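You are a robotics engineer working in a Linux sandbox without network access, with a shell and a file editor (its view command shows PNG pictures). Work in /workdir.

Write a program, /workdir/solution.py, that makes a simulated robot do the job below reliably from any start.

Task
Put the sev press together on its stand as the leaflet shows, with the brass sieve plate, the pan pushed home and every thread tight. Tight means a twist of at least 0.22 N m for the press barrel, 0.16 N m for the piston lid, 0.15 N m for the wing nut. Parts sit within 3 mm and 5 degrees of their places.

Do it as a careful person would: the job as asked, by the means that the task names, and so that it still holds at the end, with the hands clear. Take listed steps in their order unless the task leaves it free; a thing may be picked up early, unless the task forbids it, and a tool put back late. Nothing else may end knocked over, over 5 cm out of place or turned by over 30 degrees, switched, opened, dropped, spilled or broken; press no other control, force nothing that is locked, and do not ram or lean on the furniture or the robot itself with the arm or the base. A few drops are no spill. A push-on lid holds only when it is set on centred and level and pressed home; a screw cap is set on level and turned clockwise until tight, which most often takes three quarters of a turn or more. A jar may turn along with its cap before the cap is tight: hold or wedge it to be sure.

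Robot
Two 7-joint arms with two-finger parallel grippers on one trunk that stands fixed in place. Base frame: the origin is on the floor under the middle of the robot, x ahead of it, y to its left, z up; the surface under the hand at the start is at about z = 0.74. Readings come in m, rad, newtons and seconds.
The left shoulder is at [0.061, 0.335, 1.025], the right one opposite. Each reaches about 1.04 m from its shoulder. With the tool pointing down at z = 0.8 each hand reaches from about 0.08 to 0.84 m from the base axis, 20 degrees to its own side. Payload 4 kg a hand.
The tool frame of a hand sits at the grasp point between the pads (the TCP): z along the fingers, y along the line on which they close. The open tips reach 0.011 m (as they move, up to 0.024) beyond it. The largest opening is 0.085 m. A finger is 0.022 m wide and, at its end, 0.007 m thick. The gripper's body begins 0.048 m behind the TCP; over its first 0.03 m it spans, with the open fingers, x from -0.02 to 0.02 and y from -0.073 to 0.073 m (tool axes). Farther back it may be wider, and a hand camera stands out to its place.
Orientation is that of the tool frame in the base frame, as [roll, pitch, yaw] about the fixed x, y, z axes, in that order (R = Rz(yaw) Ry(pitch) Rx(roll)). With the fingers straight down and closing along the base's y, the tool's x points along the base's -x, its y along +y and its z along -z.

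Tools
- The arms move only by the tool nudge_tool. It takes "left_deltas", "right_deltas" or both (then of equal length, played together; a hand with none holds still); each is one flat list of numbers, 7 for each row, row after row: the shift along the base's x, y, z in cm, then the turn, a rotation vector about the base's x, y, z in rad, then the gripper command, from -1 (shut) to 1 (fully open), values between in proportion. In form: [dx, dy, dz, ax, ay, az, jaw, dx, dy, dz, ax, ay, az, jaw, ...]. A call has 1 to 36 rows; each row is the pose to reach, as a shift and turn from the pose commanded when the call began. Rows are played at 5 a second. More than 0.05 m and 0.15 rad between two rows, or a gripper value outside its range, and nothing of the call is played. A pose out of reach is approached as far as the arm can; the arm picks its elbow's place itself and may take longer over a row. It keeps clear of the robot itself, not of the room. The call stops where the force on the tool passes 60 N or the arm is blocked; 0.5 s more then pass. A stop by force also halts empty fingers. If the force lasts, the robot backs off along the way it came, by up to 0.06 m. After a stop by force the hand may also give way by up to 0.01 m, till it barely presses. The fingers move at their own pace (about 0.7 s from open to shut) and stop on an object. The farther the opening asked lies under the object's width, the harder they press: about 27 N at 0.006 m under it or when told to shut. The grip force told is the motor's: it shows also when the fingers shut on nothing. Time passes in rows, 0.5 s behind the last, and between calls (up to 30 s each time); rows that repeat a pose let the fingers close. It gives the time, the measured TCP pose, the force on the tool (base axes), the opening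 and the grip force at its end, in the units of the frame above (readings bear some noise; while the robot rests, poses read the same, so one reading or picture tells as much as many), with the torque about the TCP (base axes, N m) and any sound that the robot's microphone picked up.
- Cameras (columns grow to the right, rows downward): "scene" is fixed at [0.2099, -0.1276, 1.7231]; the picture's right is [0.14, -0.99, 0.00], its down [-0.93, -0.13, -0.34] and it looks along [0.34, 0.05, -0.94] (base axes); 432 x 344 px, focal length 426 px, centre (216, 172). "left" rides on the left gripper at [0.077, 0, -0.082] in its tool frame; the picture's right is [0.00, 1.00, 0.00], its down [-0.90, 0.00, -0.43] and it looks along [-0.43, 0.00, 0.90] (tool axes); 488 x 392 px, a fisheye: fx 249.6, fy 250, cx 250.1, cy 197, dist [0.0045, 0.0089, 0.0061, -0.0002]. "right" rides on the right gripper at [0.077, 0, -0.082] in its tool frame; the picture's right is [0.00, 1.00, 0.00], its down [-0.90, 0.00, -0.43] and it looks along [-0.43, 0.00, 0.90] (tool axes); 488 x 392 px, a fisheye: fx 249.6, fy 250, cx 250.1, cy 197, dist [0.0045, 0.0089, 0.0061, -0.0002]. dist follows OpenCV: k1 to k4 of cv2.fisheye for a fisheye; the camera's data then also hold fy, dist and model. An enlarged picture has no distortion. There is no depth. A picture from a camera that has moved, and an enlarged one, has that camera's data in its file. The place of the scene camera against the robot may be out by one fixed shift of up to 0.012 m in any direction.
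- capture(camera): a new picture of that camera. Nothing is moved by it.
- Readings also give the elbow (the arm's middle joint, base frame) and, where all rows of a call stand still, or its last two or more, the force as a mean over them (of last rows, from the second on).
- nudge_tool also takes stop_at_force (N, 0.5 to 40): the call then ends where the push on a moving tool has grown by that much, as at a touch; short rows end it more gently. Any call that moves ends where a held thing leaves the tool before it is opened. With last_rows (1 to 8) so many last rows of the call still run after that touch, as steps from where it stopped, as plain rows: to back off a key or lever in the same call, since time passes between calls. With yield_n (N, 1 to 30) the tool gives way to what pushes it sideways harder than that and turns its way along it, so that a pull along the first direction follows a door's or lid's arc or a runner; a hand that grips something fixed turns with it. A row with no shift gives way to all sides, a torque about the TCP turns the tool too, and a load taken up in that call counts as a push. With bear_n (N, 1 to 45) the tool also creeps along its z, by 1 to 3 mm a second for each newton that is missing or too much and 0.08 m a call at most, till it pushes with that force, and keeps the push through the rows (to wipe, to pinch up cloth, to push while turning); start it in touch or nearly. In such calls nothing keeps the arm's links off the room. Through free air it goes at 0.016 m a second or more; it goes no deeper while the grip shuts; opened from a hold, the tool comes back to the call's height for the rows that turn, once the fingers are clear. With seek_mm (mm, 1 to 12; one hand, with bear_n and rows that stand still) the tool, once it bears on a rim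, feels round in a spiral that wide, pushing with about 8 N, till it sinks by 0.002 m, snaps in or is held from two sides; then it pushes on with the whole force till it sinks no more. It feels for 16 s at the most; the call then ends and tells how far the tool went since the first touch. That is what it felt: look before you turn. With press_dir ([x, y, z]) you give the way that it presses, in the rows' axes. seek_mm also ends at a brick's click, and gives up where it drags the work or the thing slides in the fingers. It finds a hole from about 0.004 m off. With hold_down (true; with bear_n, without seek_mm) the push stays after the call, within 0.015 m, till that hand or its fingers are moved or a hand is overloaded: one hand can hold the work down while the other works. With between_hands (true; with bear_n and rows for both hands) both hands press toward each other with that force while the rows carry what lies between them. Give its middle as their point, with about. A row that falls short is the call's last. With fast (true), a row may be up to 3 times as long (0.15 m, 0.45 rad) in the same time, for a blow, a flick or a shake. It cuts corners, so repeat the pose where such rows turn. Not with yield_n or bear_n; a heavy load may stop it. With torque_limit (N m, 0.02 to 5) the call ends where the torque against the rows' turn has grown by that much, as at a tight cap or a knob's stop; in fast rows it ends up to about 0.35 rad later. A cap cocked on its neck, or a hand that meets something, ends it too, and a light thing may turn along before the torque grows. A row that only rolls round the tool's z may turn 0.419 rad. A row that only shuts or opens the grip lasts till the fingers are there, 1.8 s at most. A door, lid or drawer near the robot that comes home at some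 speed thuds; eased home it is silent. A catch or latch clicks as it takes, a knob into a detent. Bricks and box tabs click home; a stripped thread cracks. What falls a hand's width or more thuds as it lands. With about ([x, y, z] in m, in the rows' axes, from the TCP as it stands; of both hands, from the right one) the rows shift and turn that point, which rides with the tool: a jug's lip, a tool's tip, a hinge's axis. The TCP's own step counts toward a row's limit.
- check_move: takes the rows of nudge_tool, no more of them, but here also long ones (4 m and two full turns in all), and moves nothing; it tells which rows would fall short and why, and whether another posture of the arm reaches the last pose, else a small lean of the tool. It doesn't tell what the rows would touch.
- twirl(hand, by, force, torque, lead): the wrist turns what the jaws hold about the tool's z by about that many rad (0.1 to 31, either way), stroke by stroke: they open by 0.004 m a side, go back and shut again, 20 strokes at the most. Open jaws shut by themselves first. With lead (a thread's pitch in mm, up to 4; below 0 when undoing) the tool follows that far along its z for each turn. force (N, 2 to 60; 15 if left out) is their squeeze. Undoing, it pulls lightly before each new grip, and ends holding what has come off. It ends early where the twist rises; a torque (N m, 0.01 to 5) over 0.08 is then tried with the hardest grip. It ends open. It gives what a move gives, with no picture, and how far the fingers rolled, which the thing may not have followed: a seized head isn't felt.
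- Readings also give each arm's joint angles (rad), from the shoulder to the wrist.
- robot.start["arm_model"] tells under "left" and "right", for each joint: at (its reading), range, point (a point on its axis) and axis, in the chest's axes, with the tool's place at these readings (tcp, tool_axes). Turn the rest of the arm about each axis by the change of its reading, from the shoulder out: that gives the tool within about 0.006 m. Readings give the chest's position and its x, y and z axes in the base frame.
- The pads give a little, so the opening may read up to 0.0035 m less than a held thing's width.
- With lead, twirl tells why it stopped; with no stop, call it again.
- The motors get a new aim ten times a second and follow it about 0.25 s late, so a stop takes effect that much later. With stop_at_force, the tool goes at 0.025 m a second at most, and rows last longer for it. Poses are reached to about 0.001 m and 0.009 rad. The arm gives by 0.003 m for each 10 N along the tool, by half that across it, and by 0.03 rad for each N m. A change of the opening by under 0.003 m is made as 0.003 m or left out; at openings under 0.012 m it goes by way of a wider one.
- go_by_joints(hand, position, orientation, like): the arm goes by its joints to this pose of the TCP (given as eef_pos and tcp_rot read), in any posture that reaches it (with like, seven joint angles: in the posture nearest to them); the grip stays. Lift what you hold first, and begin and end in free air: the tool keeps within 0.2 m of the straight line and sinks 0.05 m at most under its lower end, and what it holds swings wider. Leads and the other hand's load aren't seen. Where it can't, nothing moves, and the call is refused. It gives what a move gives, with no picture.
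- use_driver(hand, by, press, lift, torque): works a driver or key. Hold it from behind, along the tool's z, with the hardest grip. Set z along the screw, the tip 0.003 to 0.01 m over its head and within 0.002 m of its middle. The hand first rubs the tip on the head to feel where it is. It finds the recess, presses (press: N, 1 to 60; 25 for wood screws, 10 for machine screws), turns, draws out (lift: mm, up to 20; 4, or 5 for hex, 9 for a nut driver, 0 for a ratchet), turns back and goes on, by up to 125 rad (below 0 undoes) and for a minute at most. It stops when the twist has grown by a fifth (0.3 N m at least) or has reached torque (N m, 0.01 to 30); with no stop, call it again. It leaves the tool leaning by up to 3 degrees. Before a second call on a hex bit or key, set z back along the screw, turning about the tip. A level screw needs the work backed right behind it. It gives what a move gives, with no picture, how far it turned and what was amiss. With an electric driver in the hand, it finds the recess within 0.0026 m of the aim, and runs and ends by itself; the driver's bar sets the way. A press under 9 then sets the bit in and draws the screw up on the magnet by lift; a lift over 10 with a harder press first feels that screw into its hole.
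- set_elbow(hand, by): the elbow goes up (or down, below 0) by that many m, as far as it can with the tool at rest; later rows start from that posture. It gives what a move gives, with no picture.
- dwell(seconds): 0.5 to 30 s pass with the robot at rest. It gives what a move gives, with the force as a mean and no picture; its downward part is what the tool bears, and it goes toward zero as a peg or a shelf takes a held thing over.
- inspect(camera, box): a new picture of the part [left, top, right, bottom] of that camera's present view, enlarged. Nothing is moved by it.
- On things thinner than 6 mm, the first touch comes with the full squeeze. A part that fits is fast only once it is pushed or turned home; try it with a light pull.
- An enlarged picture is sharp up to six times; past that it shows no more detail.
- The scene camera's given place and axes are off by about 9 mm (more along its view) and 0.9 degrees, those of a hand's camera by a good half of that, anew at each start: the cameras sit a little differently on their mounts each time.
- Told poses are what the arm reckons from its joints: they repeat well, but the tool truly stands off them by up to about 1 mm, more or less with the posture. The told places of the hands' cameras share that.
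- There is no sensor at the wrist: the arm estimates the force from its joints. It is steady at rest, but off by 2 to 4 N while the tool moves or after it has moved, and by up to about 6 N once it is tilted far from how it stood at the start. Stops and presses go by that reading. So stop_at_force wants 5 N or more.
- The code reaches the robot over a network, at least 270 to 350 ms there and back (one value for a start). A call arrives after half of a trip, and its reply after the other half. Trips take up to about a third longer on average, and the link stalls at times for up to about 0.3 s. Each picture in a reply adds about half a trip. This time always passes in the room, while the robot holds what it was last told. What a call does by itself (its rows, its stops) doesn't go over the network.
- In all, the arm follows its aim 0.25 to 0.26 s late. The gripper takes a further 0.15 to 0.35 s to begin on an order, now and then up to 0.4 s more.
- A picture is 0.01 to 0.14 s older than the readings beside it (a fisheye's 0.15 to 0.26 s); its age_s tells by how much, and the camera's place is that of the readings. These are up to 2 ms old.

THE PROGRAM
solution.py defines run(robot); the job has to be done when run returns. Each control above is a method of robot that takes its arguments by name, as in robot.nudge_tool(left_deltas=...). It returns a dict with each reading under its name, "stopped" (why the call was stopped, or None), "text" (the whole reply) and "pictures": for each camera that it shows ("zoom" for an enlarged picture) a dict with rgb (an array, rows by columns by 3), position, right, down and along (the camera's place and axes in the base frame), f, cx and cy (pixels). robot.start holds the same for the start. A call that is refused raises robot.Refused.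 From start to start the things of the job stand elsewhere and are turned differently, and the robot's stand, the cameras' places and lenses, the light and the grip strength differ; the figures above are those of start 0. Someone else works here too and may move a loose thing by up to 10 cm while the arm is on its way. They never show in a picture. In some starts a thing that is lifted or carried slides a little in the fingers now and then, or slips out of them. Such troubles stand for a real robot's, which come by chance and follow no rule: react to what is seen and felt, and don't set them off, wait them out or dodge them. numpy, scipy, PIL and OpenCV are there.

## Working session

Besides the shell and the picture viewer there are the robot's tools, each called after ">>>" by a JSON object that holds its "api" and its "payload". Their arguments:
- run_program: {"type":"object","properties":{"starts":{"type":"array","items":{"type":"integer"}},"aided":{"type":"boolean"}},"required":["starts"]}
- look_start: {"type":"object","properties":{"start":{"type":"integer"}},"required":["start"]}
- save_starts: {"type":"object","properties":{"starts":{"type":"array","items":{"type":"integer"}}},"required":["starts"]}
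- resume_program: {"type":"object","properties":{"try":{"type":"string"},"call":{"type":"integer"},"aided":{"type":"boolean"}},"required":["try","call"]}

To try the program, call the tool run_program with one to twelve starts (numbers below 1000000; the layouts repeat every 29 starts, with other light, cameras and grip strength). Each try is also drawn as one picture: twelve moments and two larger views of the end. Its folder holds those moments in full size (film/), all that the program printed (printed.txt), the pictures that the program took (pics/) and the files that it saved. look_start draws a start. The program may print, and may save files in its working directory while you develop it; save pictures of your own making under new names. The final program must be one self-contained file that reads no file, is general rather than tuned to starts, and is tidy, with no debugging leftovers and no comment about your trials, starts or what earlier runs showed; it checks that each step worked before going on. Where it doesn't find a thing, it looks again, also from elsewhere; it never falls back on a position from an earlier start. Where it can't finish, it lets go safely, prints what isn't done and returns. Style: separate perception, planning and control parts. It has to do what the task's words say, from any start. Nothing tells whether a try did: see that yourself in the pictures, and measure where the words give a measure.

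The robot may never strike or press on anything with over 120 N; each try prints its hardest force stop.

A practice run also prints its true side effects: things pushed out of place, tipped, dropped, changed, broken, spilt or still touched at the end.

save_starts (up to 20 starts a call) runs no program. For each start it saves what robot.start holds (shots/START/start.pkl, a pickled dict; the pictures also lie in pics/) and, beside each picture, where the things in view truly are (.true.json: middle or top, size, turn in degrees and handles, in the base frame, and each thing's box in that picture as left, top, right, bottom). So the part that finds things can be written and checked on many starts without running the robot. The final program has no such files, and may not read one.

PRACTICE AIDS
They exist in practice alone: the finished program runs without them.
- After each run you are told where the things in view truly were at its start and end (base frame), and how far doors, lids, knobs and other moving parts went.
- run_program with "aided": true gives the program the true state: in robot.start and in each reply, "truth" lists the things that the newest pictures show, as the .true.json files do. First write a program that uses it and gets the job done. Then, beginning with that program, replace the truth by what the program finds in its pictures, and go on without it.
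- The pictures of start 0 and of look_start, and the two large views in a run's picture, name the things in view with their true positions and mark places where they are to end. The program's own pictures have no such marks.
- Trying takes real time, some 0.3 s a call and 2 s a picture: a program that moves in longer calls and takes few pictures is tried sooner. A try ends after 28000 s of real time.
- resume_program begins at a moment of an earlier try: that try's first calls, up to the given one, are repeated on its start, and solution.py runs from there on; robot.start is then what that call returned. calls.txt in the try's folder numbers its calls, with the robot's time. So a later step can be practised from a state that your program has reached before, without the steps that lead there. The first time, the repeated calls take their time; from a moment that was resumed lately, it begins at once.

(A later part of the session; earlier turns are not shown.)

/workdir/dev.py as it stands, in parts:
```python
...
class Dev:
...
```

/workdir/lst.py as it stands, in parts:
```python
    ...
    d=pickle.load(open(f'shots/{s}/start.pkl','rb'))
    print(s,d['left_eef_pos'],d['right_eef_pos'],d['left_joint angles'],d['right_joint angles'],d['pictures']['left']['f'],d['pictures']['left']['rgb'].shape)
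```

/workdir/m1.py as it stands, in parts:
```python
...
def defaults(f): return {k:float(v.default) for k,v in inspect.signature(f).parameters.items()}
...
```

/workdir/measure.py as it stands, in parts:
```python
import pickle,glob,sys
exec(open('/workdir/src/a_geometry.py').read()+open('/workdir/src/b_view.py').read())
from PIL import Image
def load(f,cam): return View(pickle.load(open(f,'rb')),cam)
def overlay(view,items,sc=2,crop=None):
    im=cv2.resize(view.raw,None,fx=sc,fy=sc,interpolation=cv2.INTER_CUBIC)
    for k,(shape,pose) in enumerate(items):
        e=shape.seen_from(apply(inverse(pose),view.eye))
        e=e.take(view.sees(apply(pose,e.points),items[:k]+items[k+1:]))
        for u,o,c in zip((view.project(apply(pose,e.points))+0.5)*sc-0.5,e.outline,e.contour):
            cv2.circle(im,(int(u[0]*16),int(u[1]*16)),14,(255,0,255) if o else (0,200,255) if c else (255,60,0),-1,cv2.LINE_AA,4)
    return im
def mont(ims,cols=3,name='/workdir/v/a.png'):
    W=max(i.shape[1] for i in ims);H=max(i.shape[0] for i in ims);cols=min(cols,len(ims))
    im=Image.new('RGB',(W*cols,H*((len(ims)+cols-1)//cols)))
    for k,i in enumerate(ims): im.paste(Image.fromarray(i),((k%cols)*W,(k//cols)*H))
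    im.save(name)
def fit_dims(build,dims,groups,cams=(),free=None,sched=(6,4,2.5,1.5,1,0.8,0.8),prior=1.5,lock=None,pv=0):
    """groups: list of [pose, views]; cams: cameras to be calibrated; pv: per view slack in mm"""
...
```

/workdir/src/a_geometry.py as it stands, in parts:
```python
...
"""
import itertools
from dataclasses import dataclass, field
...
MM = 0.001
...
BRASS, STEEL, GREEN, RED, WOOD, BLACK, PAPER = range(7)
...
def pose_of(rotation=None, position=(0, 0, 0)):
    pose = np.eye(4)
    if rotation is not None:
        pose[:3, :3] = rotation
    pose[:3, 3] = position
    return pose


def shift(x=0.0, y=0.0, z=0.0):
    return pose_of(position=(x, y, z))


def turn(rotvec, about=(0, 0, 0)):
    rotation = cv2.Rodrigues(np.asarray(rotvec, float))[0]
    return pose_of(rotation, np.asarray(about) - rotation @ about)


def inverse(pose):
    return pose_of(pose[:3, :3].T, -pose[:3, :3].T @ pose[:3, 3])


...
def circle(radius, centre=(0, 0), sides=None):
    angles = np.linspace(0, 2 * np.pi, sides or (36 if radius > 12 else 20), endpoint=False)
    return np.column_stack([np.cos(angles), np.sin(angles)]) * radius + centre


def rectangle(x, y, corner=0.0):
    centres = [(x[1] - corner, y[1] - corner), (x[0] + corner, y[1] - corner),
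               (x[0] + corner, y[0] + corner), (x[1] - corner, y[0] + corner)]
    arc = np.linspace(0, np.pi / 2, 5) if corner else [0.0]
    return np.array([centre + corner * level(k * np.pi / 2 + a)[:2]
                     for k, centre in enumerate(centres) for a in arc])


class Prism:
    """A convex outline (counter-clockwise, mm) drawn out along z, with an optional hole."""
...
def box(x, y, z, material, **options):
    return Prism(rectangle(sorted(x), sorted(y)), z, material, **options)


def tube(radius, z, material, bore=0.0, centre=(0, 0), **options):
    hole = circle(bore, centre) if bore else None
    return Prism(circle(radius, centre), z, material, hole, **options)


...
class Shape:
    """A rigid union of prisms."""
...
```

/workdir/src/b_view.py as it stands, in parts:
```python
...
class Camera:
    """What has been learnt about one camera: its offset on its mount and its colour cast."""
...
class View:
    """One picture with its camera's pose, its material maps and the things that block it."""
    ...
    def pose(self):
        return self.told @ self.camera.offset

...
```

View /workdir/v/a.png

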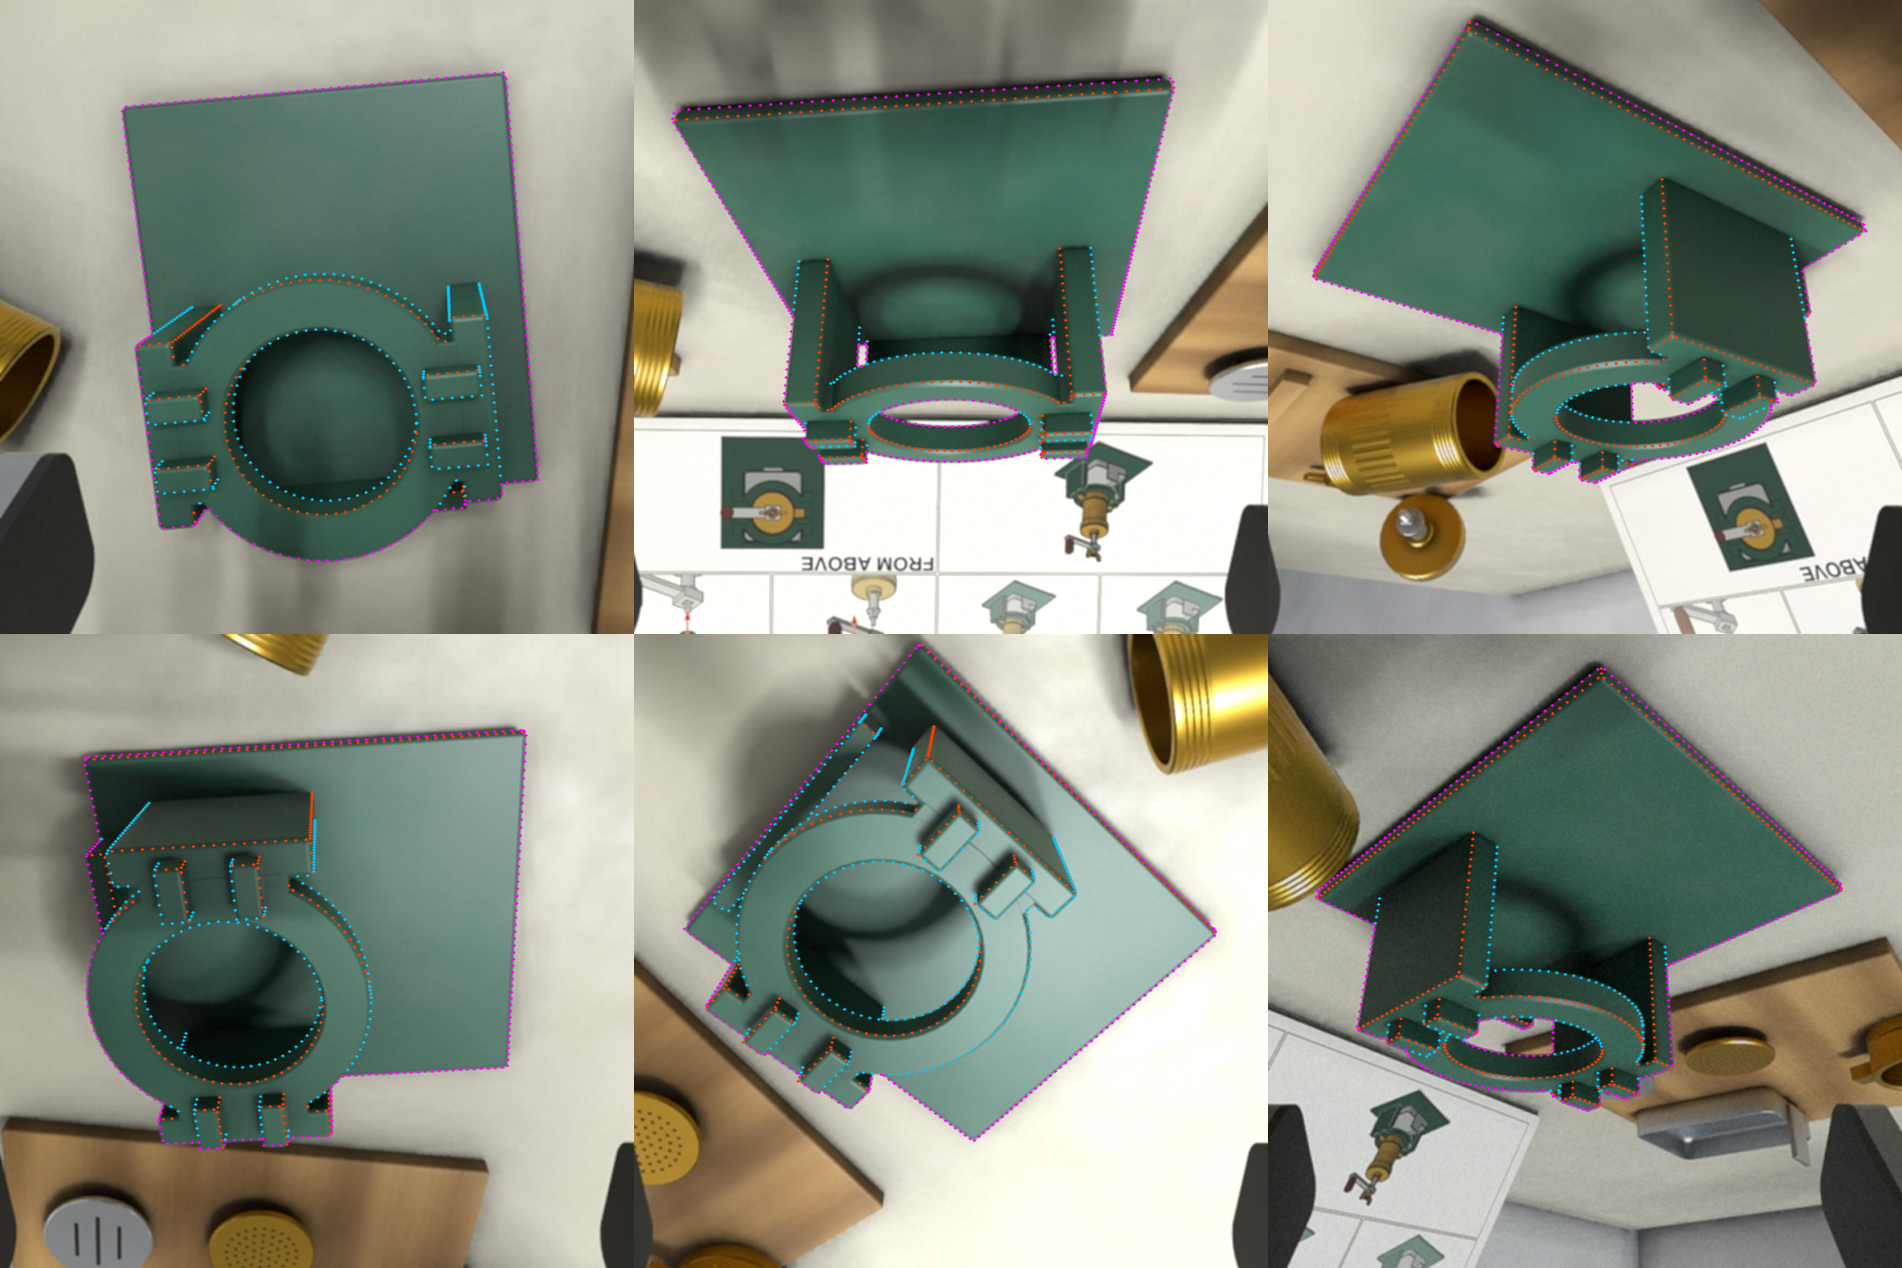

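```bash
cd /workdir; cat > m2.py <<'E'
from measure import *
from m1 import *
np.set_printoptions(suppress=True,linewidth=160)
for s in range(0,8):
    d=pickle.load(open(f'shots/{s}/start.pkl','rb'))
    for h in('left','right'):
        T=pose_of(Rotation.from_euler('xyz',d[h+'_tcp_rot']).as_matrix(),d[h+'_eef_pos']); v=View(d['pictures'][h],Camera()); M=inverse(T)@v.told
        print(s,h,(M[:3,3]*1e3).round(1),M[:3,2].round(4),M[:3,0].round(4),v.focal,v.middle,end=' | ')
    print()
L,R,d,pl,pr=pickle.load(open('cal0.pkl','rb'))
ims=[]
def pads(w,tip,t=3.5,L=37.5,hw=11):
    return Shape([Prism(rectangle((-hw,hw),(tip-L,tip),2),sorted((-s*w/2,-s*(w/2+t))),BLACK,frame=turn(X*np.pi/2),rounding=0.3) for s in(1,-1)],1.5)
tipf=lambda w:24.2-57.15*(1-np.sqrt(1-((w/2-5.1)/57.15)**2))
for h,c in(('l',L),('r',R)):
  for j in range(4):
    p=pickle.load(open(f'runs/007_start0/{h}fing{j}.pkl','rb')); v=View(p,c); T=pose_of(p['tool'][1].as_matrix(),p['tool'][0])
    print(h,j,((inverse(T)@v.told)[:3,3]*1e3).round(1),p['opening'],v.focal,v.middle)
    w=p['opening']*1e3
    if j in(0,2): ims.append(overlay(v,[(pads(w,tipf(w)),T)],2)[250:750])
mont(ims,2)
E
python3 m2.py
```

```text
0 left [ 77.7  -0.1 -80.2] [-0.4289  0.0004  0.9033] [ 0.0001  1.     -0.0004] [249.6 250. ] [249.6 196.5] | 0 right [ 76.7   1.  -82.1] [-0.429  -0.      0.9033] [0.0014 1.     0.0007] [249.6 250. ] [249.6 196.5] | 
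1 left [ 78.   -1.1 -79.5] [-0.4325  0.0009  0.9016] [ 0.0018  1.     -0.0001] [249.6 250. ] [249.6 196.5] | 1 right [ 77.3   0.6 -81.6] [-0.4313  0.0005  0.9022] [0.0014 1.     0.0001] [249.6 250. ] [249.6 196.5] | 
2 left [ 75.9   0.5 -79.8] [-0.4291  0.0009  0.9032] [ 0.     1.    -0.001] [249.6 250. ] [249.6 196.5] | 2 right [ 76.6  -0.7 -82. ] [-0.4281  0.0011  0.9037] [-0.0004  1.     -0.0014] [249.6 250. ] [249.6 196.5] | 
3 left [ 77.8  -0.9 -79.9] [-0.429  -0.0024  0.9033] [-0.0005  1.      0.0025] [249.6 250. ] [249.6 196.5] | 3 right [ 77.2   0.3 -81.7] [-0.4292 -0.0021  0.9032] [-0.0002  1.      0.0022] [249.6 250. ] [249.6 196.5] | 
4 left [ 77.4   0.9 -80.1] [-0.4315 -0.0008  0.9021] [-0.0006  1.      0.0006] [249.6 250. ] [249.6 196.5] | 4 right [ 76.2  -0.1 -81.6] [-0.4298  0.001   0.9029] [ 0.0007  1.     -0.0008] [249.6 250. ] [249.6 196.5] | 
5 left [ 78.   -0.1 -80.3] [-0.4301  0.0014  0.9028] [ 0.0004  1.     -0.0014] [249.6 250. ] [249.6 196.5] | 5 right [ 76.6   0.6 -81.7] [-0.4301  0.0016  0.9028] [ 0.002   1.     -0.0008] [249.6 250. ] [249.6 196.5] | 
6 left [ 77.8  -0.9 -79.9] [-0.4291  0.0005  0.9033] [ 0.0002  1.     -0.0005] [249.6 250. ] [249.6 196.5] | 6 right [ 77.2   0.8 -82.1] [-0.4293 -0.0004  0.9032] [-0.0015  1.     -0.0003] [249.6 250. ] [249.6 196.5] | 
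7 left [ 78.5  -0.  -79.5] [-0.4322 -0.0012  0.9018] [-0.0017  1.      0.0005] [249.6 250. ] [249.6 196.5] | 7 right [ 76.2   0.8 -82. ] [-0.43    0.0004  0.9028] [-0.0014  1.     -0.0011] [249.6 250. ] [249.6 196.5] | 
l 0 [ 77.7  -0.3 -80. ] 0.0853 [333.1 333.1] [243.5 112.8]
l 1 [ 77.9  -0.3 -80.2] 0.059 [333.1 333.1] [243.5 112.8]
l 2 [ 78.1   0.1 -79.9] 0.0346 [333.1 333.1] [243.5 112.8]
l 3 [ 78.   -0.  -79.7] 0.0 [333.1 333.1] [243.5 112.8]
r 0 [ 77.    0.6 -81.7] 0.0853 [333.1 333.1] [243.5 112.8]
r 1 [ 76.7   0.9 -81.9] 0.059 [333.1 333.1] [243.5 112.8]
r 2 [ 76.7   0.6 -81.9] 0.0338 [333.1 333.1] [243.5 112.8]
r 3 [ 76.6   0.6 -81.9] 0.0 [333.1 333.1] [243.5 112.8]
```

View /workdir/v/a.png

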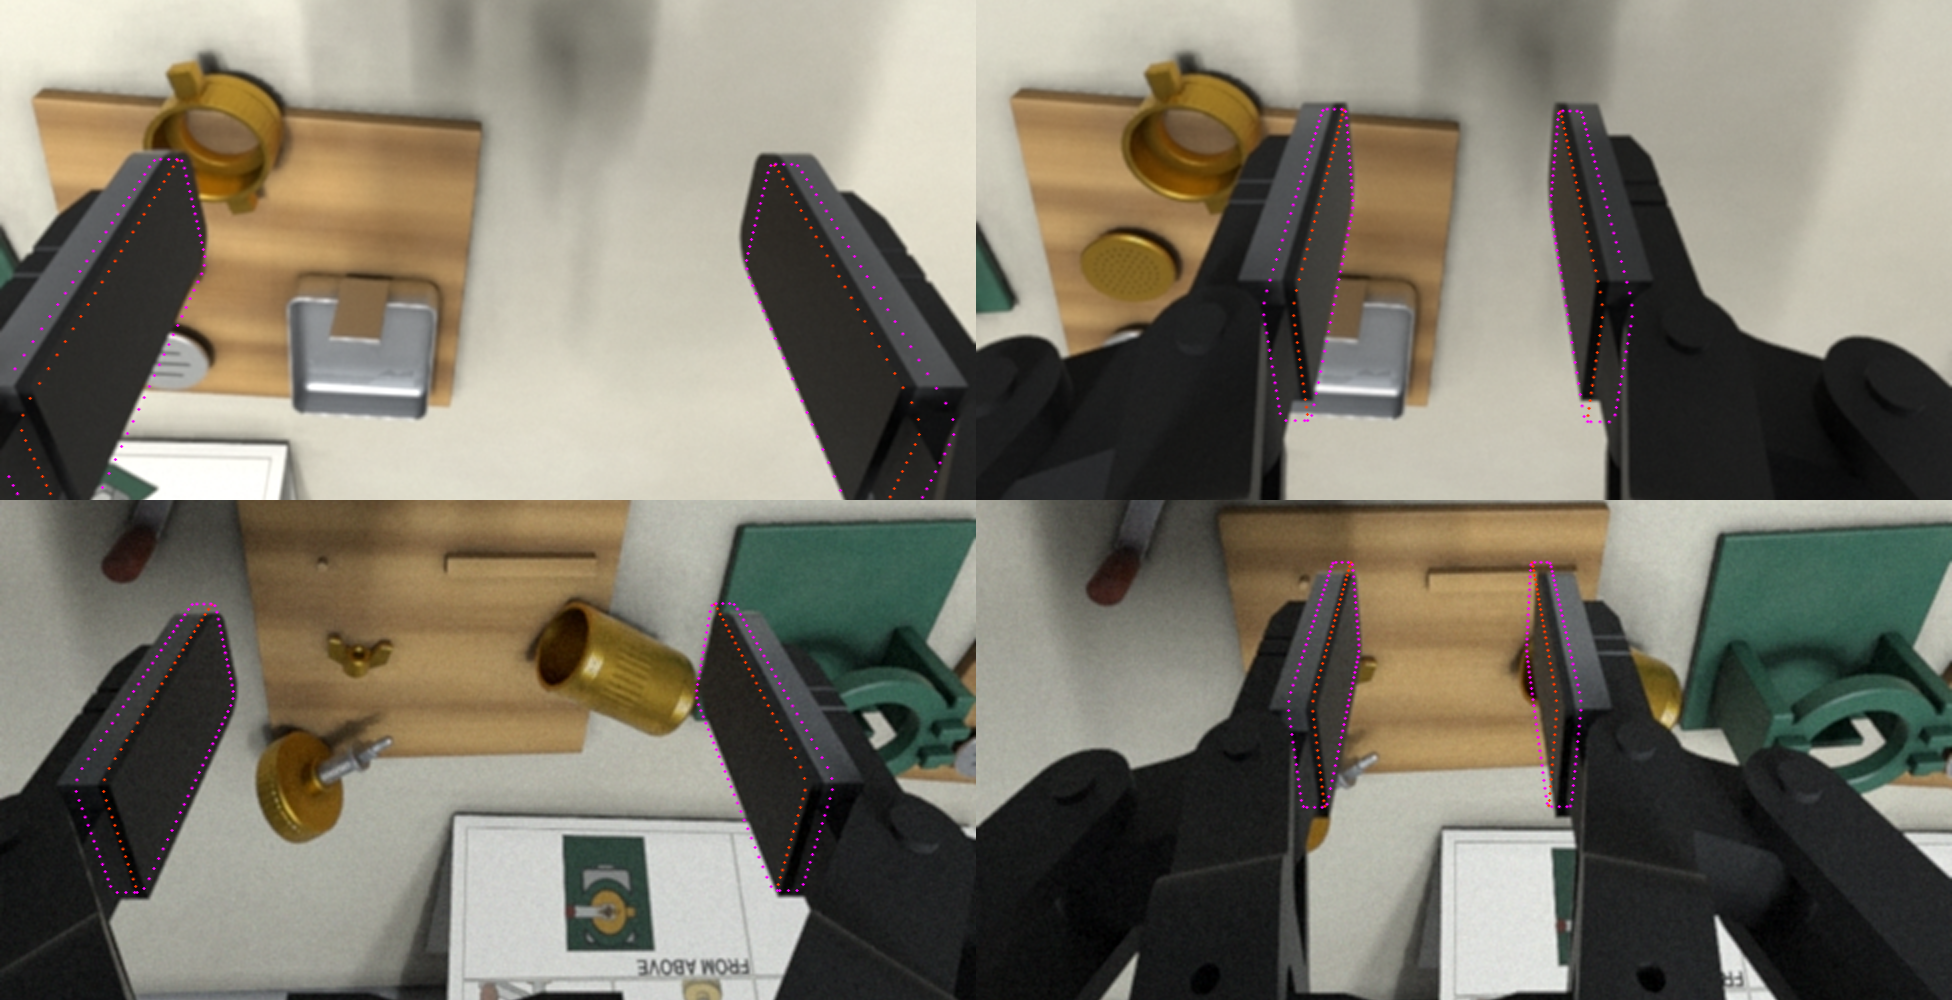

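```bash
cd /workdir; cat > m3.py <<'E'
from measure import *
from m1 import defaults
np.set_printoptions(suppress=True,linewidth=160)
L,R,d,pl,pr=pickle.load(open('cal0.pkl','rb'))
def pan(hx=50,hy=40.5,c=9,h=20,t0=50,t1=54,ty=15,tz=42,tb=3):
    return Shape([Prism(rectangle((-hx,hx),(-hy,hy),c),(0,h),STEEL,hole=rectangle((-hx+1.3,hx-1.3),(-hy+1.3,hy-1.3),c-1.3),rounding=0.3),Prism(rectangle((-hx+1,hx-1),(-hy+1,hy-1),c-1),(0.3,1.3),STEEL),box((t0,t1),(-ty,ty),(tb,tz),STEEL)],2.5)
def cup(r=29,r0=28,zs=6,h=24,b=25.4,zl=8,ri=19,lx=43,ly=6,l0=12,l1=20):
    return Shape([tube(r,(zs,h),BRASS,bore=b,rounding=.8),tube(r0,(0,zl),BRASS,bore=ri)]+[box((s*27,s*lx),(-ly,ly),(l0,l1),BRASS,rounding=.6) for s in(1,-1)],2)
def plate(r=24.5,h=3): return Shape([tube(r,(0,h),BRASS,rounding=.8)],2)
def barrel(r=25,b=22.5,h=75): return Shape([tube(r,(0,h),BRASS,bore=b,rounding=.8)],2)
def lid(rp=22,z0=5,z1=22,r=29.5,rb=9.5,zb=31,rs=5.5,c0=56,c1=59,rc=8,q=4,zq=68,rt=3,h=80):
    return Shape([tube(rp,(0,z0+3),STEEL,rounding=1.5),tube(r,(z0,z1),BRASS,rounding=1.5),tube(rb,(z1,zb),BRASS,rounding=.8),tube(rs,(zb,c0),STEEL),tube(rc,(c0,c1),STEEL),box((-q,q),(-q,q),(c1,zq),STEEL),tube(rt,(zq,h),STEEL,rounding=1)],1.5)
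def crank(q=10,h=10,o=4.5,ay=6,a0=2,a1=8,ax=70,kx=62,kr=8.5,kz=38,k0=10):
    return Shape([box((-q,q),(-q,q),(0,h),STEEL,hole=rectangle((-o,o),(-o,o))),box((q-1,ax),(-ay,ay),(a0,a1),STEEL),tube(kr,(k0,kz),RED,centre=(kx,0),rounding=4)],1.5)
def nut(r=7.5,h=12,b=3.3,z0=2,z1=9,w=18,zt=21,wi=12,zi=12,t=2):
    o=np.array([(7,z0),(w,z1),(w,zt),(wi,zt),(7,zi)])
    return Shape([tube(r,(0,h),BRASS,bore=b,rounding=.8)]+[Prism(o,(-t,t),BRASS,frame=turn(Z*a)@turn(X*np.pi/2)) for a in(0,np.pi)],1)
def lying(c,head,zc,roll=0): return shift(*c)@turn(Z*np.radians(head+90))@turn(X*np.pi/2)@turn(Z*roll)@shift(z=-zc*MM)
up=lambda c,yaw:shift(*c)@turn(Z*np.radians(yaw))
J=dict(pan=(pan,L,up((0.668,0.234,0.75),175),[]),cup=(cup,L,up((0.514,0.175,0.75),-169),[]),plate=(plate,L,up((0.603,0.124,0.758),0),[]),
 barrel=(barrel,R,lying((0.593,-0.174,0.775),-117,37.5),[]),lid=(lid,R,lying((0.672,-0.327,0.779),124,40,0.3),[]),crank=(crank,R,up((0.507-0.028,-0.415+0.011,0.74),-22),[]),nut=(nut,R,lying((0.605,-0.317,0.7575),172,10.5),[]))
ims=[]
for k in sys.argv[1:]:
    f,c,p,lock=J[k]; print('==',k)
    vs=[load(x,c) for x in sorted(glob.glob(f'runs/007_start0/[lr]{k}?.pkl')+glob.glob(f'runs/006_start0/{k}?.pkl'))]
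    g=[[p,vs]]
    import io,contextlib
    with contextlib.redirect_stdout(io.StringIO()): fit_dims(f,defaults(f),g,free=[],sched=(10,8,6,4))
    d=fit_dims(f,defaults(f),g,sched=(5,4,3,2,1.5,1,1,0.8))
    s=f(**d); ims+=[overlay(vs[i],[(s,g[0][0])],1.2)[40:-40,40:-40] for i in(0,2,5)]
mont(ims)
E
python3 m3.py pan cup plate barrel; cp v/a.png v/b.png; python3 m3.py lid crank nut
```

```text
== pan
rms/w [[0.18, 0.41], [0.2, 0.33], [0.19, 0.28], [0.17, 0.36], [0.17, 0.31], [0.19, 0.31]]
{'hx': 50.0, 'hy': 40.49, 'c': 8.53, 'h': 14.88, 't0': 50.05, 't1': 53.37, 'ty': 12.9, 'tz': 39.04, 'tb': 3.36}
pose [0.6666 0.2338 0.7515] [  0.01  -0.41 175.22]
== cup
rms/w [[0.13, 0.43], [0.2, 0.37], [0.13, 0.49], [0.15, 0.42], [0.21, 0.34], [0.18, 0.44]]
{'r': 29.06, 'r0': 28.67, 'zs': 6.95, 'h': 23.92, 'b': 25.8, 'zl': 8.08, 'ri': 19.04, 'lx': 42.8, 'ly': 5.83, 'l0': 10.09, 'l1': 17.78}
pose [0.5122 0.1747 0.7482] [   0.     -0.5  -168.59]
== plate
rms/w [[0.19, 0.64], [0.14, 0.61], [0.11, 0.63], [0.13, 0.6], [0.16, 0.52], [0.19, 0.53]]
{'r': 24.7, 'h': 2.29}
pose [0.6023 0.1239 0.7568] [-0.41 -0.64 -0.32]
== barrel
rms/w [[0.17, 0.46], [0.16, 0.43], [0.17, 0.45], [0.19, 0.48], [0.15, 0.45], [0.2, 0.33]]
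{'r': 24.95, 'b': 22.5, 'h': 74.79}
pose [ 0.6102 -0.1406  0.7759] [ 90.37  21.26 -26.96]
== lid
rms/w [[0.18, 0.39], [0.15, 0.45], [0.2, 0.35], [0.13, 0.46], [0.14, 0.47], [0.2, 0.33]]
{'rp': 20.95, 'z0': 5.64, 'z1': 21.33, 'r': 29.77, 'rb': 10.09, 'zb': 30.39, 'rs': 6.19, 'c0': 54.67, 'c1': 57.87, 'rc': 9.0, 'q': 3.86, 'zq': 67.19, 'rt': 2.57, 'h': 79.35}
pose [ 0.698  -0.3564  0.7801] [  89.5   -60.06 -140.09]
== crank
rms/w [[0.18, 0.38], [0.16, 0.42], [0.17, 0.44], [0.17, 0.33], [0.13, 0.44], [0.14, 0.41]]
{'q': 9.75, 'h': 11.86, 'o': 4.69, 'ay': 6.58, 'a0': 1.06, 'a1': 6.23, 'ax': 69.84, 'kx': 61.92, 'kr': 8.75, 'kz': 39.28, 'k0': 9.37}
pose [ 0.4793 -0.4031  0.7396] [ -0.29   0.11 -22.62]
== nut
rms/w [[0.18, 0.46], [0.16, 0.5], [0.17, 0.5], [0.21, 0.39], [0.16, 0.46], [0.2, 0.47]]
{'r': 7.63, 'h': 11.53, 'b': 3.1, 'z0': 2.42, 'z1': 8.35, 'w': 17.41, 'zt': 20.7, 'wi': 11.09, 'zi': 12.44, 't': 1.94}
pose [ 0.6155 -0.318   0.758 ] [ 89.03  -0.72 -98.  ]
```

View /workdir/v/a.png

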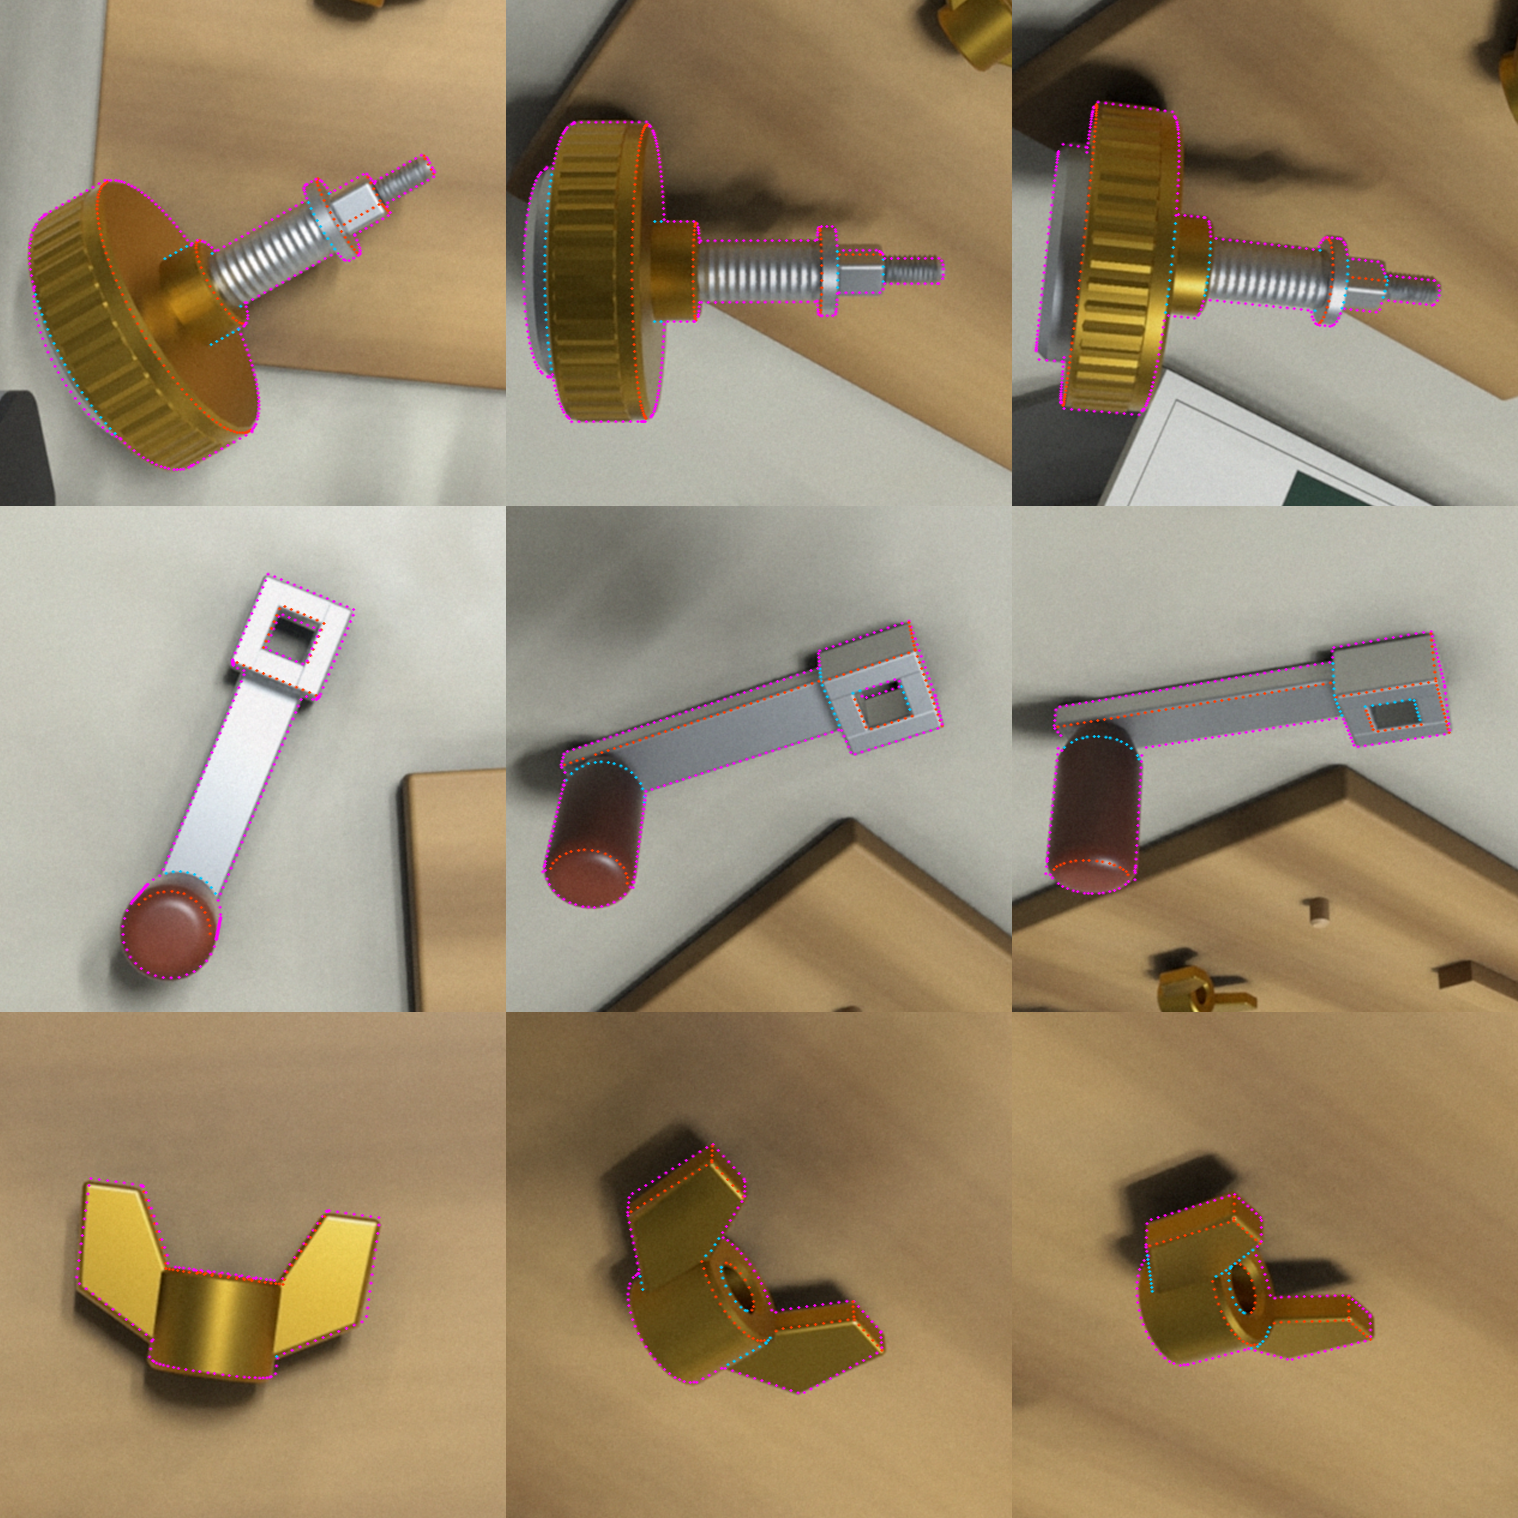

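```bash
cd /workdir; cat > src/a_things.py <<'E'
def stand_shape():
    prisms = [box((-50, 105), (-70, 70), (3, 7.5), GREEN, rounding=1.2),
              tube(45, (55.7, 66), GREEN, bore=29.4, rounding=0.8),
              box((-48.8, -42.2), (-41.7, 41.7), (7.5, 28.5), GREEN, rounding=1.0)]
    for side in (1, -1):
        prisms += [box((-29.7, 29.7), (side * 42.2, side * 53.7), (7.5, 66), GREEN, rounding=1.2),
                   box((-22.3, 22.3), (side * 36, side * 44), (55.7, 66), GREEN, rounding=1.0)]
        prisms += [box((end * 6.7, end * 14.9), (side * 33, side * 50), (66, 74.1), GREEN, rounding=1.2)
                   for end in (1, -1)]
    return Shape(prisms, 3.0)


def pan_shape():
    inner = rectangle((-48.7, 48.7), (-39.2, 39.2), 7.2)
    return Shape([Prism(rectangle((-50, 50), (-40.5, 40.5), 8.5), (3, 18), STEEL, inner, rounding=0.3),
                  Prism(rectangle((-49, 49), (-39.5, 39.5), 7.5), (0, 3.2), STEEL, rounding=3.0),
                  box((50, 53.4), (-13, 13), (6.4, 42), STEEL)], 2.5)


def cup_shape():
    lugs = [box((side * 27, side * 42.8), (-5.9, 5.9), (10, 17.9), BRASS, rounding=0.6) for side in (1, -1)]
    return Shape([tube(29.05, (7, 24), BRASS, bore=25.8, rounding=0.8),
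                  tube(28.7, (0, 8), BRASS, bore=19)] + lugs)


def lid_shape():
    return Shape([tube(21, (0, 9), STEEL, rounding=1.5),
                  tube(29.7, (5.8, 21.5), BRASS, rounding=1.5),
                  tube(10.1, (21.5, 30.6), BRASS, rounding=0.8),
                  tube(6.1, (30.6, 54.9), STEEL),
                  tube(9, (54.9, 58), STEEL),
                  box((-3.9, 3.9), (-3.9, 3.9), (58, 67.4), STEEL),
                  tube(2.6, (67.4, 79.5), STEEL, rounding=1.0)], 1.5)


def crank_shape():
    hole = rectangle((-4.7, 4.7), (-4.7, 4.7))
    return Shape([box((-9.8, 9.8), (-9.8, 9.8), (0, 11), STEEL, hole=hole),
                  box((9, 69.8), (-6.5, 6.5), (0, 5.2), STEEL),
                  tube(8.7, (8, 38.3), RED, centre=(62, 0), rounding=4.0)], 1.5)


def nut_shape():
    wing = [(7, 2.4), (17, 8.4), (17.8, 20.8), (11.2, 20.8), (7, 12.4)]
    wings = [Prism(wing, (-2, 2), BRASS, frame=turn(Z * side) @ turn(X * np.pi / 2)) for side in (0, np.pi)]
    return Shape([tube(7.6, (0, 11.7), BRASS, bore=3.1, rounding=0.8)] + wings, 1.0)


def tip_reach(opening):
    """How far the fingertips stand beyond the TCP; they swing forward as they close."""
    return 0.0244 - 0.0572 + np.sqrt(0.0572 ** 2 - (opening / 2 - 0.0051) ** 2)


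def pad_prisms(opening):
    half, tip = opening / 2 / MM, tip_reach(opening) / MM
    face = rectangle((-11, 11), (tip - 37.5, tip), 3.0)
    return [Prism(face, sorted((side * half, side * (half + 6.7))), BLACK, frame=turn(X * np.pi / 2), rounding=0.3)
            for side in (1, -1)]


@functools.lru_cache(maxsize=None)
def hand_shape_for(millimetres):
    half, tip = millimetres / 2, tip_reach(millimetres * MM) / MM
    prisms = pad_prisms(millimetres * MM)
    link = [(half + 1, tip - 39), (7, -62), (7, -85), (60 + half / 4, -92 + (42 - half) / 2.2),
            (61 + half / 4, -72 + (42 - half) / 2.2), (half + 33, tip - 38), (half + 14, tip - 36)]
    link = cv2.convexHull(np.float32(link))[:, 0]
    for side in (1, -1):
        prisms += [box((-7.5, 7.5), (side * (half + 6), side * (half + 14)), (tip - 40, tip - 6), BLACK),
                   Prism(link, (-19.5, 19.5), BLACK, frame=turn(Z * side * np.pi / 2) @ turn(X * np.pi / 2))]
    prisms += [box((-20, 20), (-30, 30), (-85, -48), BLACK),
               Prism(circle(39, sides=12), (-140, -78), BLACK),
               Prism(circle(48, sides=12), (-330, -140), BLACK),
               box((-60, -36), (-26, 26), (-132, -80), BLACK),
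               box((36, 84), (-48, 48), (-172, -135), BLACK),
               box((-17, 17), (-17, 17), (-32, 0), BLACK, frame=shift(0.077, 0, -0.079) @ turn(-Y * 0.445))]
    return Shape(prisms, 6.0)


def hand_shape(opening):
    return hand_shape_for(int(round(np.clip(opening, 0, 0.085) / MM)))


E
sed -i 's/^import itertools/import functools\nimport itertools/' src/a_geometry.py
sed -i "s#open('/workdir/src/b_view.py').read())#open('/workdir/src/a_things.py').read()+open('/workdir/src/b_view.py').read())#" measure.py
cat > m4.py <<'E'
from measure import *
L,R,d,pl,pr=pickle.load(open('cal0.pkl','rb'))
ims=[]
for run in('008','007'):
  for j,w in enumerate((.085,.085,.0346,0)):
    if run=='007' and j in(1,2): continue
    p=pickle.load(open(f'runs/{run}_start0/hand{j}.pkl','rb')); v=View(p,L); v.raw=(255*(v.raw/255)**0.6).astype(np.uint8); T=pose_of(p['tool'][1].as_matrix(),p['tool'][0])
    im=overlay(v,[(hand_shape(w),T)],1.5)
    ims.append(im[60:560,60:660] if run=='008' else im[180:680,60:660])
mont(ims,3)
E
python3 m4.py
cat > solution.py <<'E'
import sys; sys.path.insert(0,'/workdir')
from dev import *
np.set_printoptions(suppress=True,linewidth=160,precision=4)
Z=lambda a:Rot.from_rotvec([0,0,a])
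Y=lambda a:Rot.from_rotvec([0,a,0])
def run(robot):
    d=Dev(robot); h='right'
    d.r=robot.go_by_joints(hand=h,position=[0.6,-0.1,0.95],orientation=[np.pi,0,np.pi-1.0],like=[0.3,0.7,0,1.0,0,1.4,1.5])
    def rep(tag):
        p,R=d.pose(h); print(tag,'t',d.r['clock'],'err mm',((p-cp)*1e3).round(1),'mrad',((R*cR.inv()).as_rotvec()*1e3).round(0),'F',d.r[h+'_contact_force'],'T',d.r[h+'_ft_torque'],'q',d.r[h+'_joint angles'],d.r[h+'_elbow'])
    cp=np.array([0.6,-0.1,0.95]); cR=Z(-1.0)*D; rep('gbj')
    def mv(dp,rv=(0,0,0),n=1,hold=0,**kw):
        nonlocal cp,cR
        rows=[]
        for i in list(range(1,n+1))+[n]*hold: rows+=[float(x) for x in np.array(dp)*0.1*i/n]+[float(x) for x in np.array(rv)*i/n]+[1]
        d.r=robot.nudge_tool(**{h+'_deltas':rows},**kw); cp=cp+np.array(dp)*1e-3; cR=Rot.from_rotvec(rv)*cR; rep(f'{dp} {rv}')
    mv((0,0,0))
    for k in range(3): mv((0.3,0,0))
    for k in range(3): mv((-0.3,0,0))
    for k in range(2): mv((0,0.5,0))
    for k in range(2): mv((0,-0.5,0))
    mv((0,0,-10),n=3); mv((0,0,-2)); mv((0,0,12),n=3); mv((0,0,0),hold=3)
    mv((0,0,0),(0,0,1.5),n=4); mv((0,0,0),(0,0,-1.5),n=4); mv((0,0,0),(0,0,1.5),n=11); mv((0,0,0),(0,0,-1.5),n=11)
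    mv((0,0,0),(0,0,2.5),n=7); mv((0,0,0),(0,0,-2.5),n=7)
    mv((-150,-150,0),n=6); mv((150,150,0),n=6); mv((0,0,0),hold=3)
    d.r=robot.set_elbow(hand=h,by=0.1); rep('elb')
    mv((0,0,0),(0,0,1.5),n=11,torque_limit=0.1); print(d.r['stopped'])
    d.r=robot.twirl(hand=h,by=6.0,force=15,lead=1.0); rep('twirl'); print(d.r['text'])
E
```

```text
(no output)
```

>>> {"api": "run_program", "payload": {"starts": [3]}}

```text
start 3: the program ran to its end; ended at 53 s after 28 calls; force stops 0; side effects: none; picture: runs/009_start3/film.png
truly, at the start (base frame, m): press stand middle [0.642, 0.105, 0.777], turned -13.0 degrees; catch pan middle [0.759, 0.375, 0.771], turned -90.0 degrees; lugged cup middle [0.61, 0.3, 0.762], turned 62.0 degrees; brass sieve plate middle [0.706, 0.26, 0.759], turned -90.0 degrees; crank middle [0.651, -0.263, 0.764], turned -90.0 degrees; press barrel middle [0.76, -0.046, 0.775], turned -133.0 degrees; piston lid middle [0.725, -0.177, 0.779], turned -127.0 degrees; wing nut middle [0.613, -0.269, 0.747], turned -54.0 degrees; barrel board middle [0.706, -0.13, 0.748], turned -90.0 degrees; cup and plate board middle [0.716, 0.32, 0.749], turned -90.0 degrees; steel slot plate middle [0.781, 0.26, 0.759], turned -90.0 degrees
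truly, at the end (base frame, m): press stand middle [0.642, 0.105, 0.777], turned -13.0 degrees; catch pan middle [0.759, 0.375, 0.771], turned -90.0 degrees; lugged cup middle [0.61, 0.3, 0.762], turned 62.0 degrees; brass sieve plate middle [0.706, 0.26, 0.759], turned -90.0 degrees; crank middle [0.651, -0.263, 0.764], turned -90.0 degrees; press barrel middle [0.76, -0.046, 0.775], turned -133.0 degrees; piston lid middle [0.725, -0.177, 0.779], turned -127.0 degrees; wing nut middle [0.613, -0.269, 0.747], turned -54.0 degrees; barrel board middle [0.706, -0.13, 0.748], turned -90.0 degrees; cup and plate board middle [0.716, 0.32, 0.749], turned -90.0 degrees; steel slot plate middle [0.781, 0.26, 0.759], turned -90.0 degrees
0.0, -0.06, 0.05] q [0.337, 0.747, -0.138, 1.07, 0.096, 1.335, 1.681] [0.3309, -0.2411, 1.3341]
(0, 0, 0) (0, 0, 2.5) t 36.2 err mm [-2.4  0.1 -0.6] mrad [   1.   -2. -480.] F [-0.5, -0.6, 0.6] T [0.08, -0.03, 0.18] q [-0.003, 1.386, -2.018, 1.075, 1.618, 2.049, 3.06] [0.4721, -0.3459, 1.108]
(0, 0, 0) (0, 0, -2.5) t 39.3 err mm [-2.2  0.5 -0.2] mrad [  -3.    3. -487.] F [0.1, 0.0, 0.0] T [0.02, 0.0, 0.09] q [0.29, 0.75, -0.243, 1.08, 0.171, 1.332, 1.145] [0.3348, -0.254, 1.3337]
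(-150, -150, 0) (0, 0, 0) t 41.6 err mm [-1.8 -0.2 -0.7] mrad [  -2.    1. -486.] F [0.4, 0.9, 1.0] T [-0.29, 0.12, 0.03] q [-0.014, 0.332, -0.283, 1.806, 0.11, 1.021, 1.346] [0.1951, -0.3381, 1.423]
(150, 150, 0) (0, 0, 0) t 43.7 err mm [-1.7  0.9 -0.9] mrad [  -7.    4. -486.] F [0.6, 0.4, -0.8] T [-0.18, 0.17, 0.15] q [0.284, 0.757, -0.26, 1.073, 0.185, 1.339, 1.138] [0.338, -0.2549, 1.3319]
(0, 0, 0) (0, 0, 0) t 45.3 err mm [-2.1  0.3 -0.1] mrad [  -3.    1. -484.] F [0.5, 0.1, 1.2] T [-0.14, 0.08, 0.01] q [0.281, 0.752, -0.26, 1.08, 0.183, 1.333, 1.14] [0.337, -0.2561, 1.3328]
elb t 46.5 err mm [-2.1  0.3 -0.2] mrad [  -4.    2. -484.] F [0.4, 0.0, 1.3] T [-0.13, 0.08, 0.0] q [0.281, 0.752, -0.26, 1.08, 0.183, 1.333, 1.14] [0.337, -0.2561, 1.3328]
(0, 0, 0) (0, 0, 1.5) t 49.6 err mm [-1.7  0.2 -0.3] mrad [   2.   -5. -479.] F [1.2, 1.0, -0.5] T [-0.2, 0.34, 0.01] q [0.133, 0.806, -0.606, 1.082, 0.436, 1.368, 2.491] [0.359, -0.2969, 1.319]
None
twirl t 52.9 err mm [-1.6  0.2 -0.3] mrad [   2.   -5. -482.] F [1.2, 1.1, -0.5] T [-0.21, 0.32, 0.02] q [0.133, 0.806, -0.606, 1.082, 0.435, 1.368, 2.487] [0.3591, -0.2961, 1.3189]
clock: 52.9
left_eef_pos: [0.511, 0.1844, 1.0344]
left_tcp_rot: [3.141, 0.0, 3.141]
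left_contact_force: [-1.3, -1.0, 0.9]
left_mean force: [-1.42, -0.81, 0.94]
left_ft_torque: [0.16, -0.26, 0.04]
left_opening: 0.0853
left_grasp_force: 0.1
left_joint angles: [-0.183, 0.536, -0.84, 1.358, 0.394, 1.419, 2.499]
left_elbow: [0.266, 0.3761, 1.389]
right_eef_pos: [0.5984, -0.0998, 0.9497]
right_tcp_rot: [3.141, 0.005, -3.124]
right_contact_force: [1.2, 1.1, -0.5]
right_mean force: [1.2, 1.03, -0.5]
right_ft_torque: [-0.21, 0.32, 0.02]
right_opening: 0.0
right_grasp_force: 31.9
right_joint angles: [0.133, 0.806, -0.606, 1.082, 0.435, 1.368, 2.487]
right_elbow: [0.3591, -0.2961, 1.3189]
chest position: [0.0002, -0.0001, 1.0248]
chest axes: [[1.0, 0.0, 0.0], [0.0, 1.0, 0.0], [0.0, 0.0, 1.0]]
fingers rolled: 0.0
strokes: 0
stopped: the jaws are shut, and hold nothing
```

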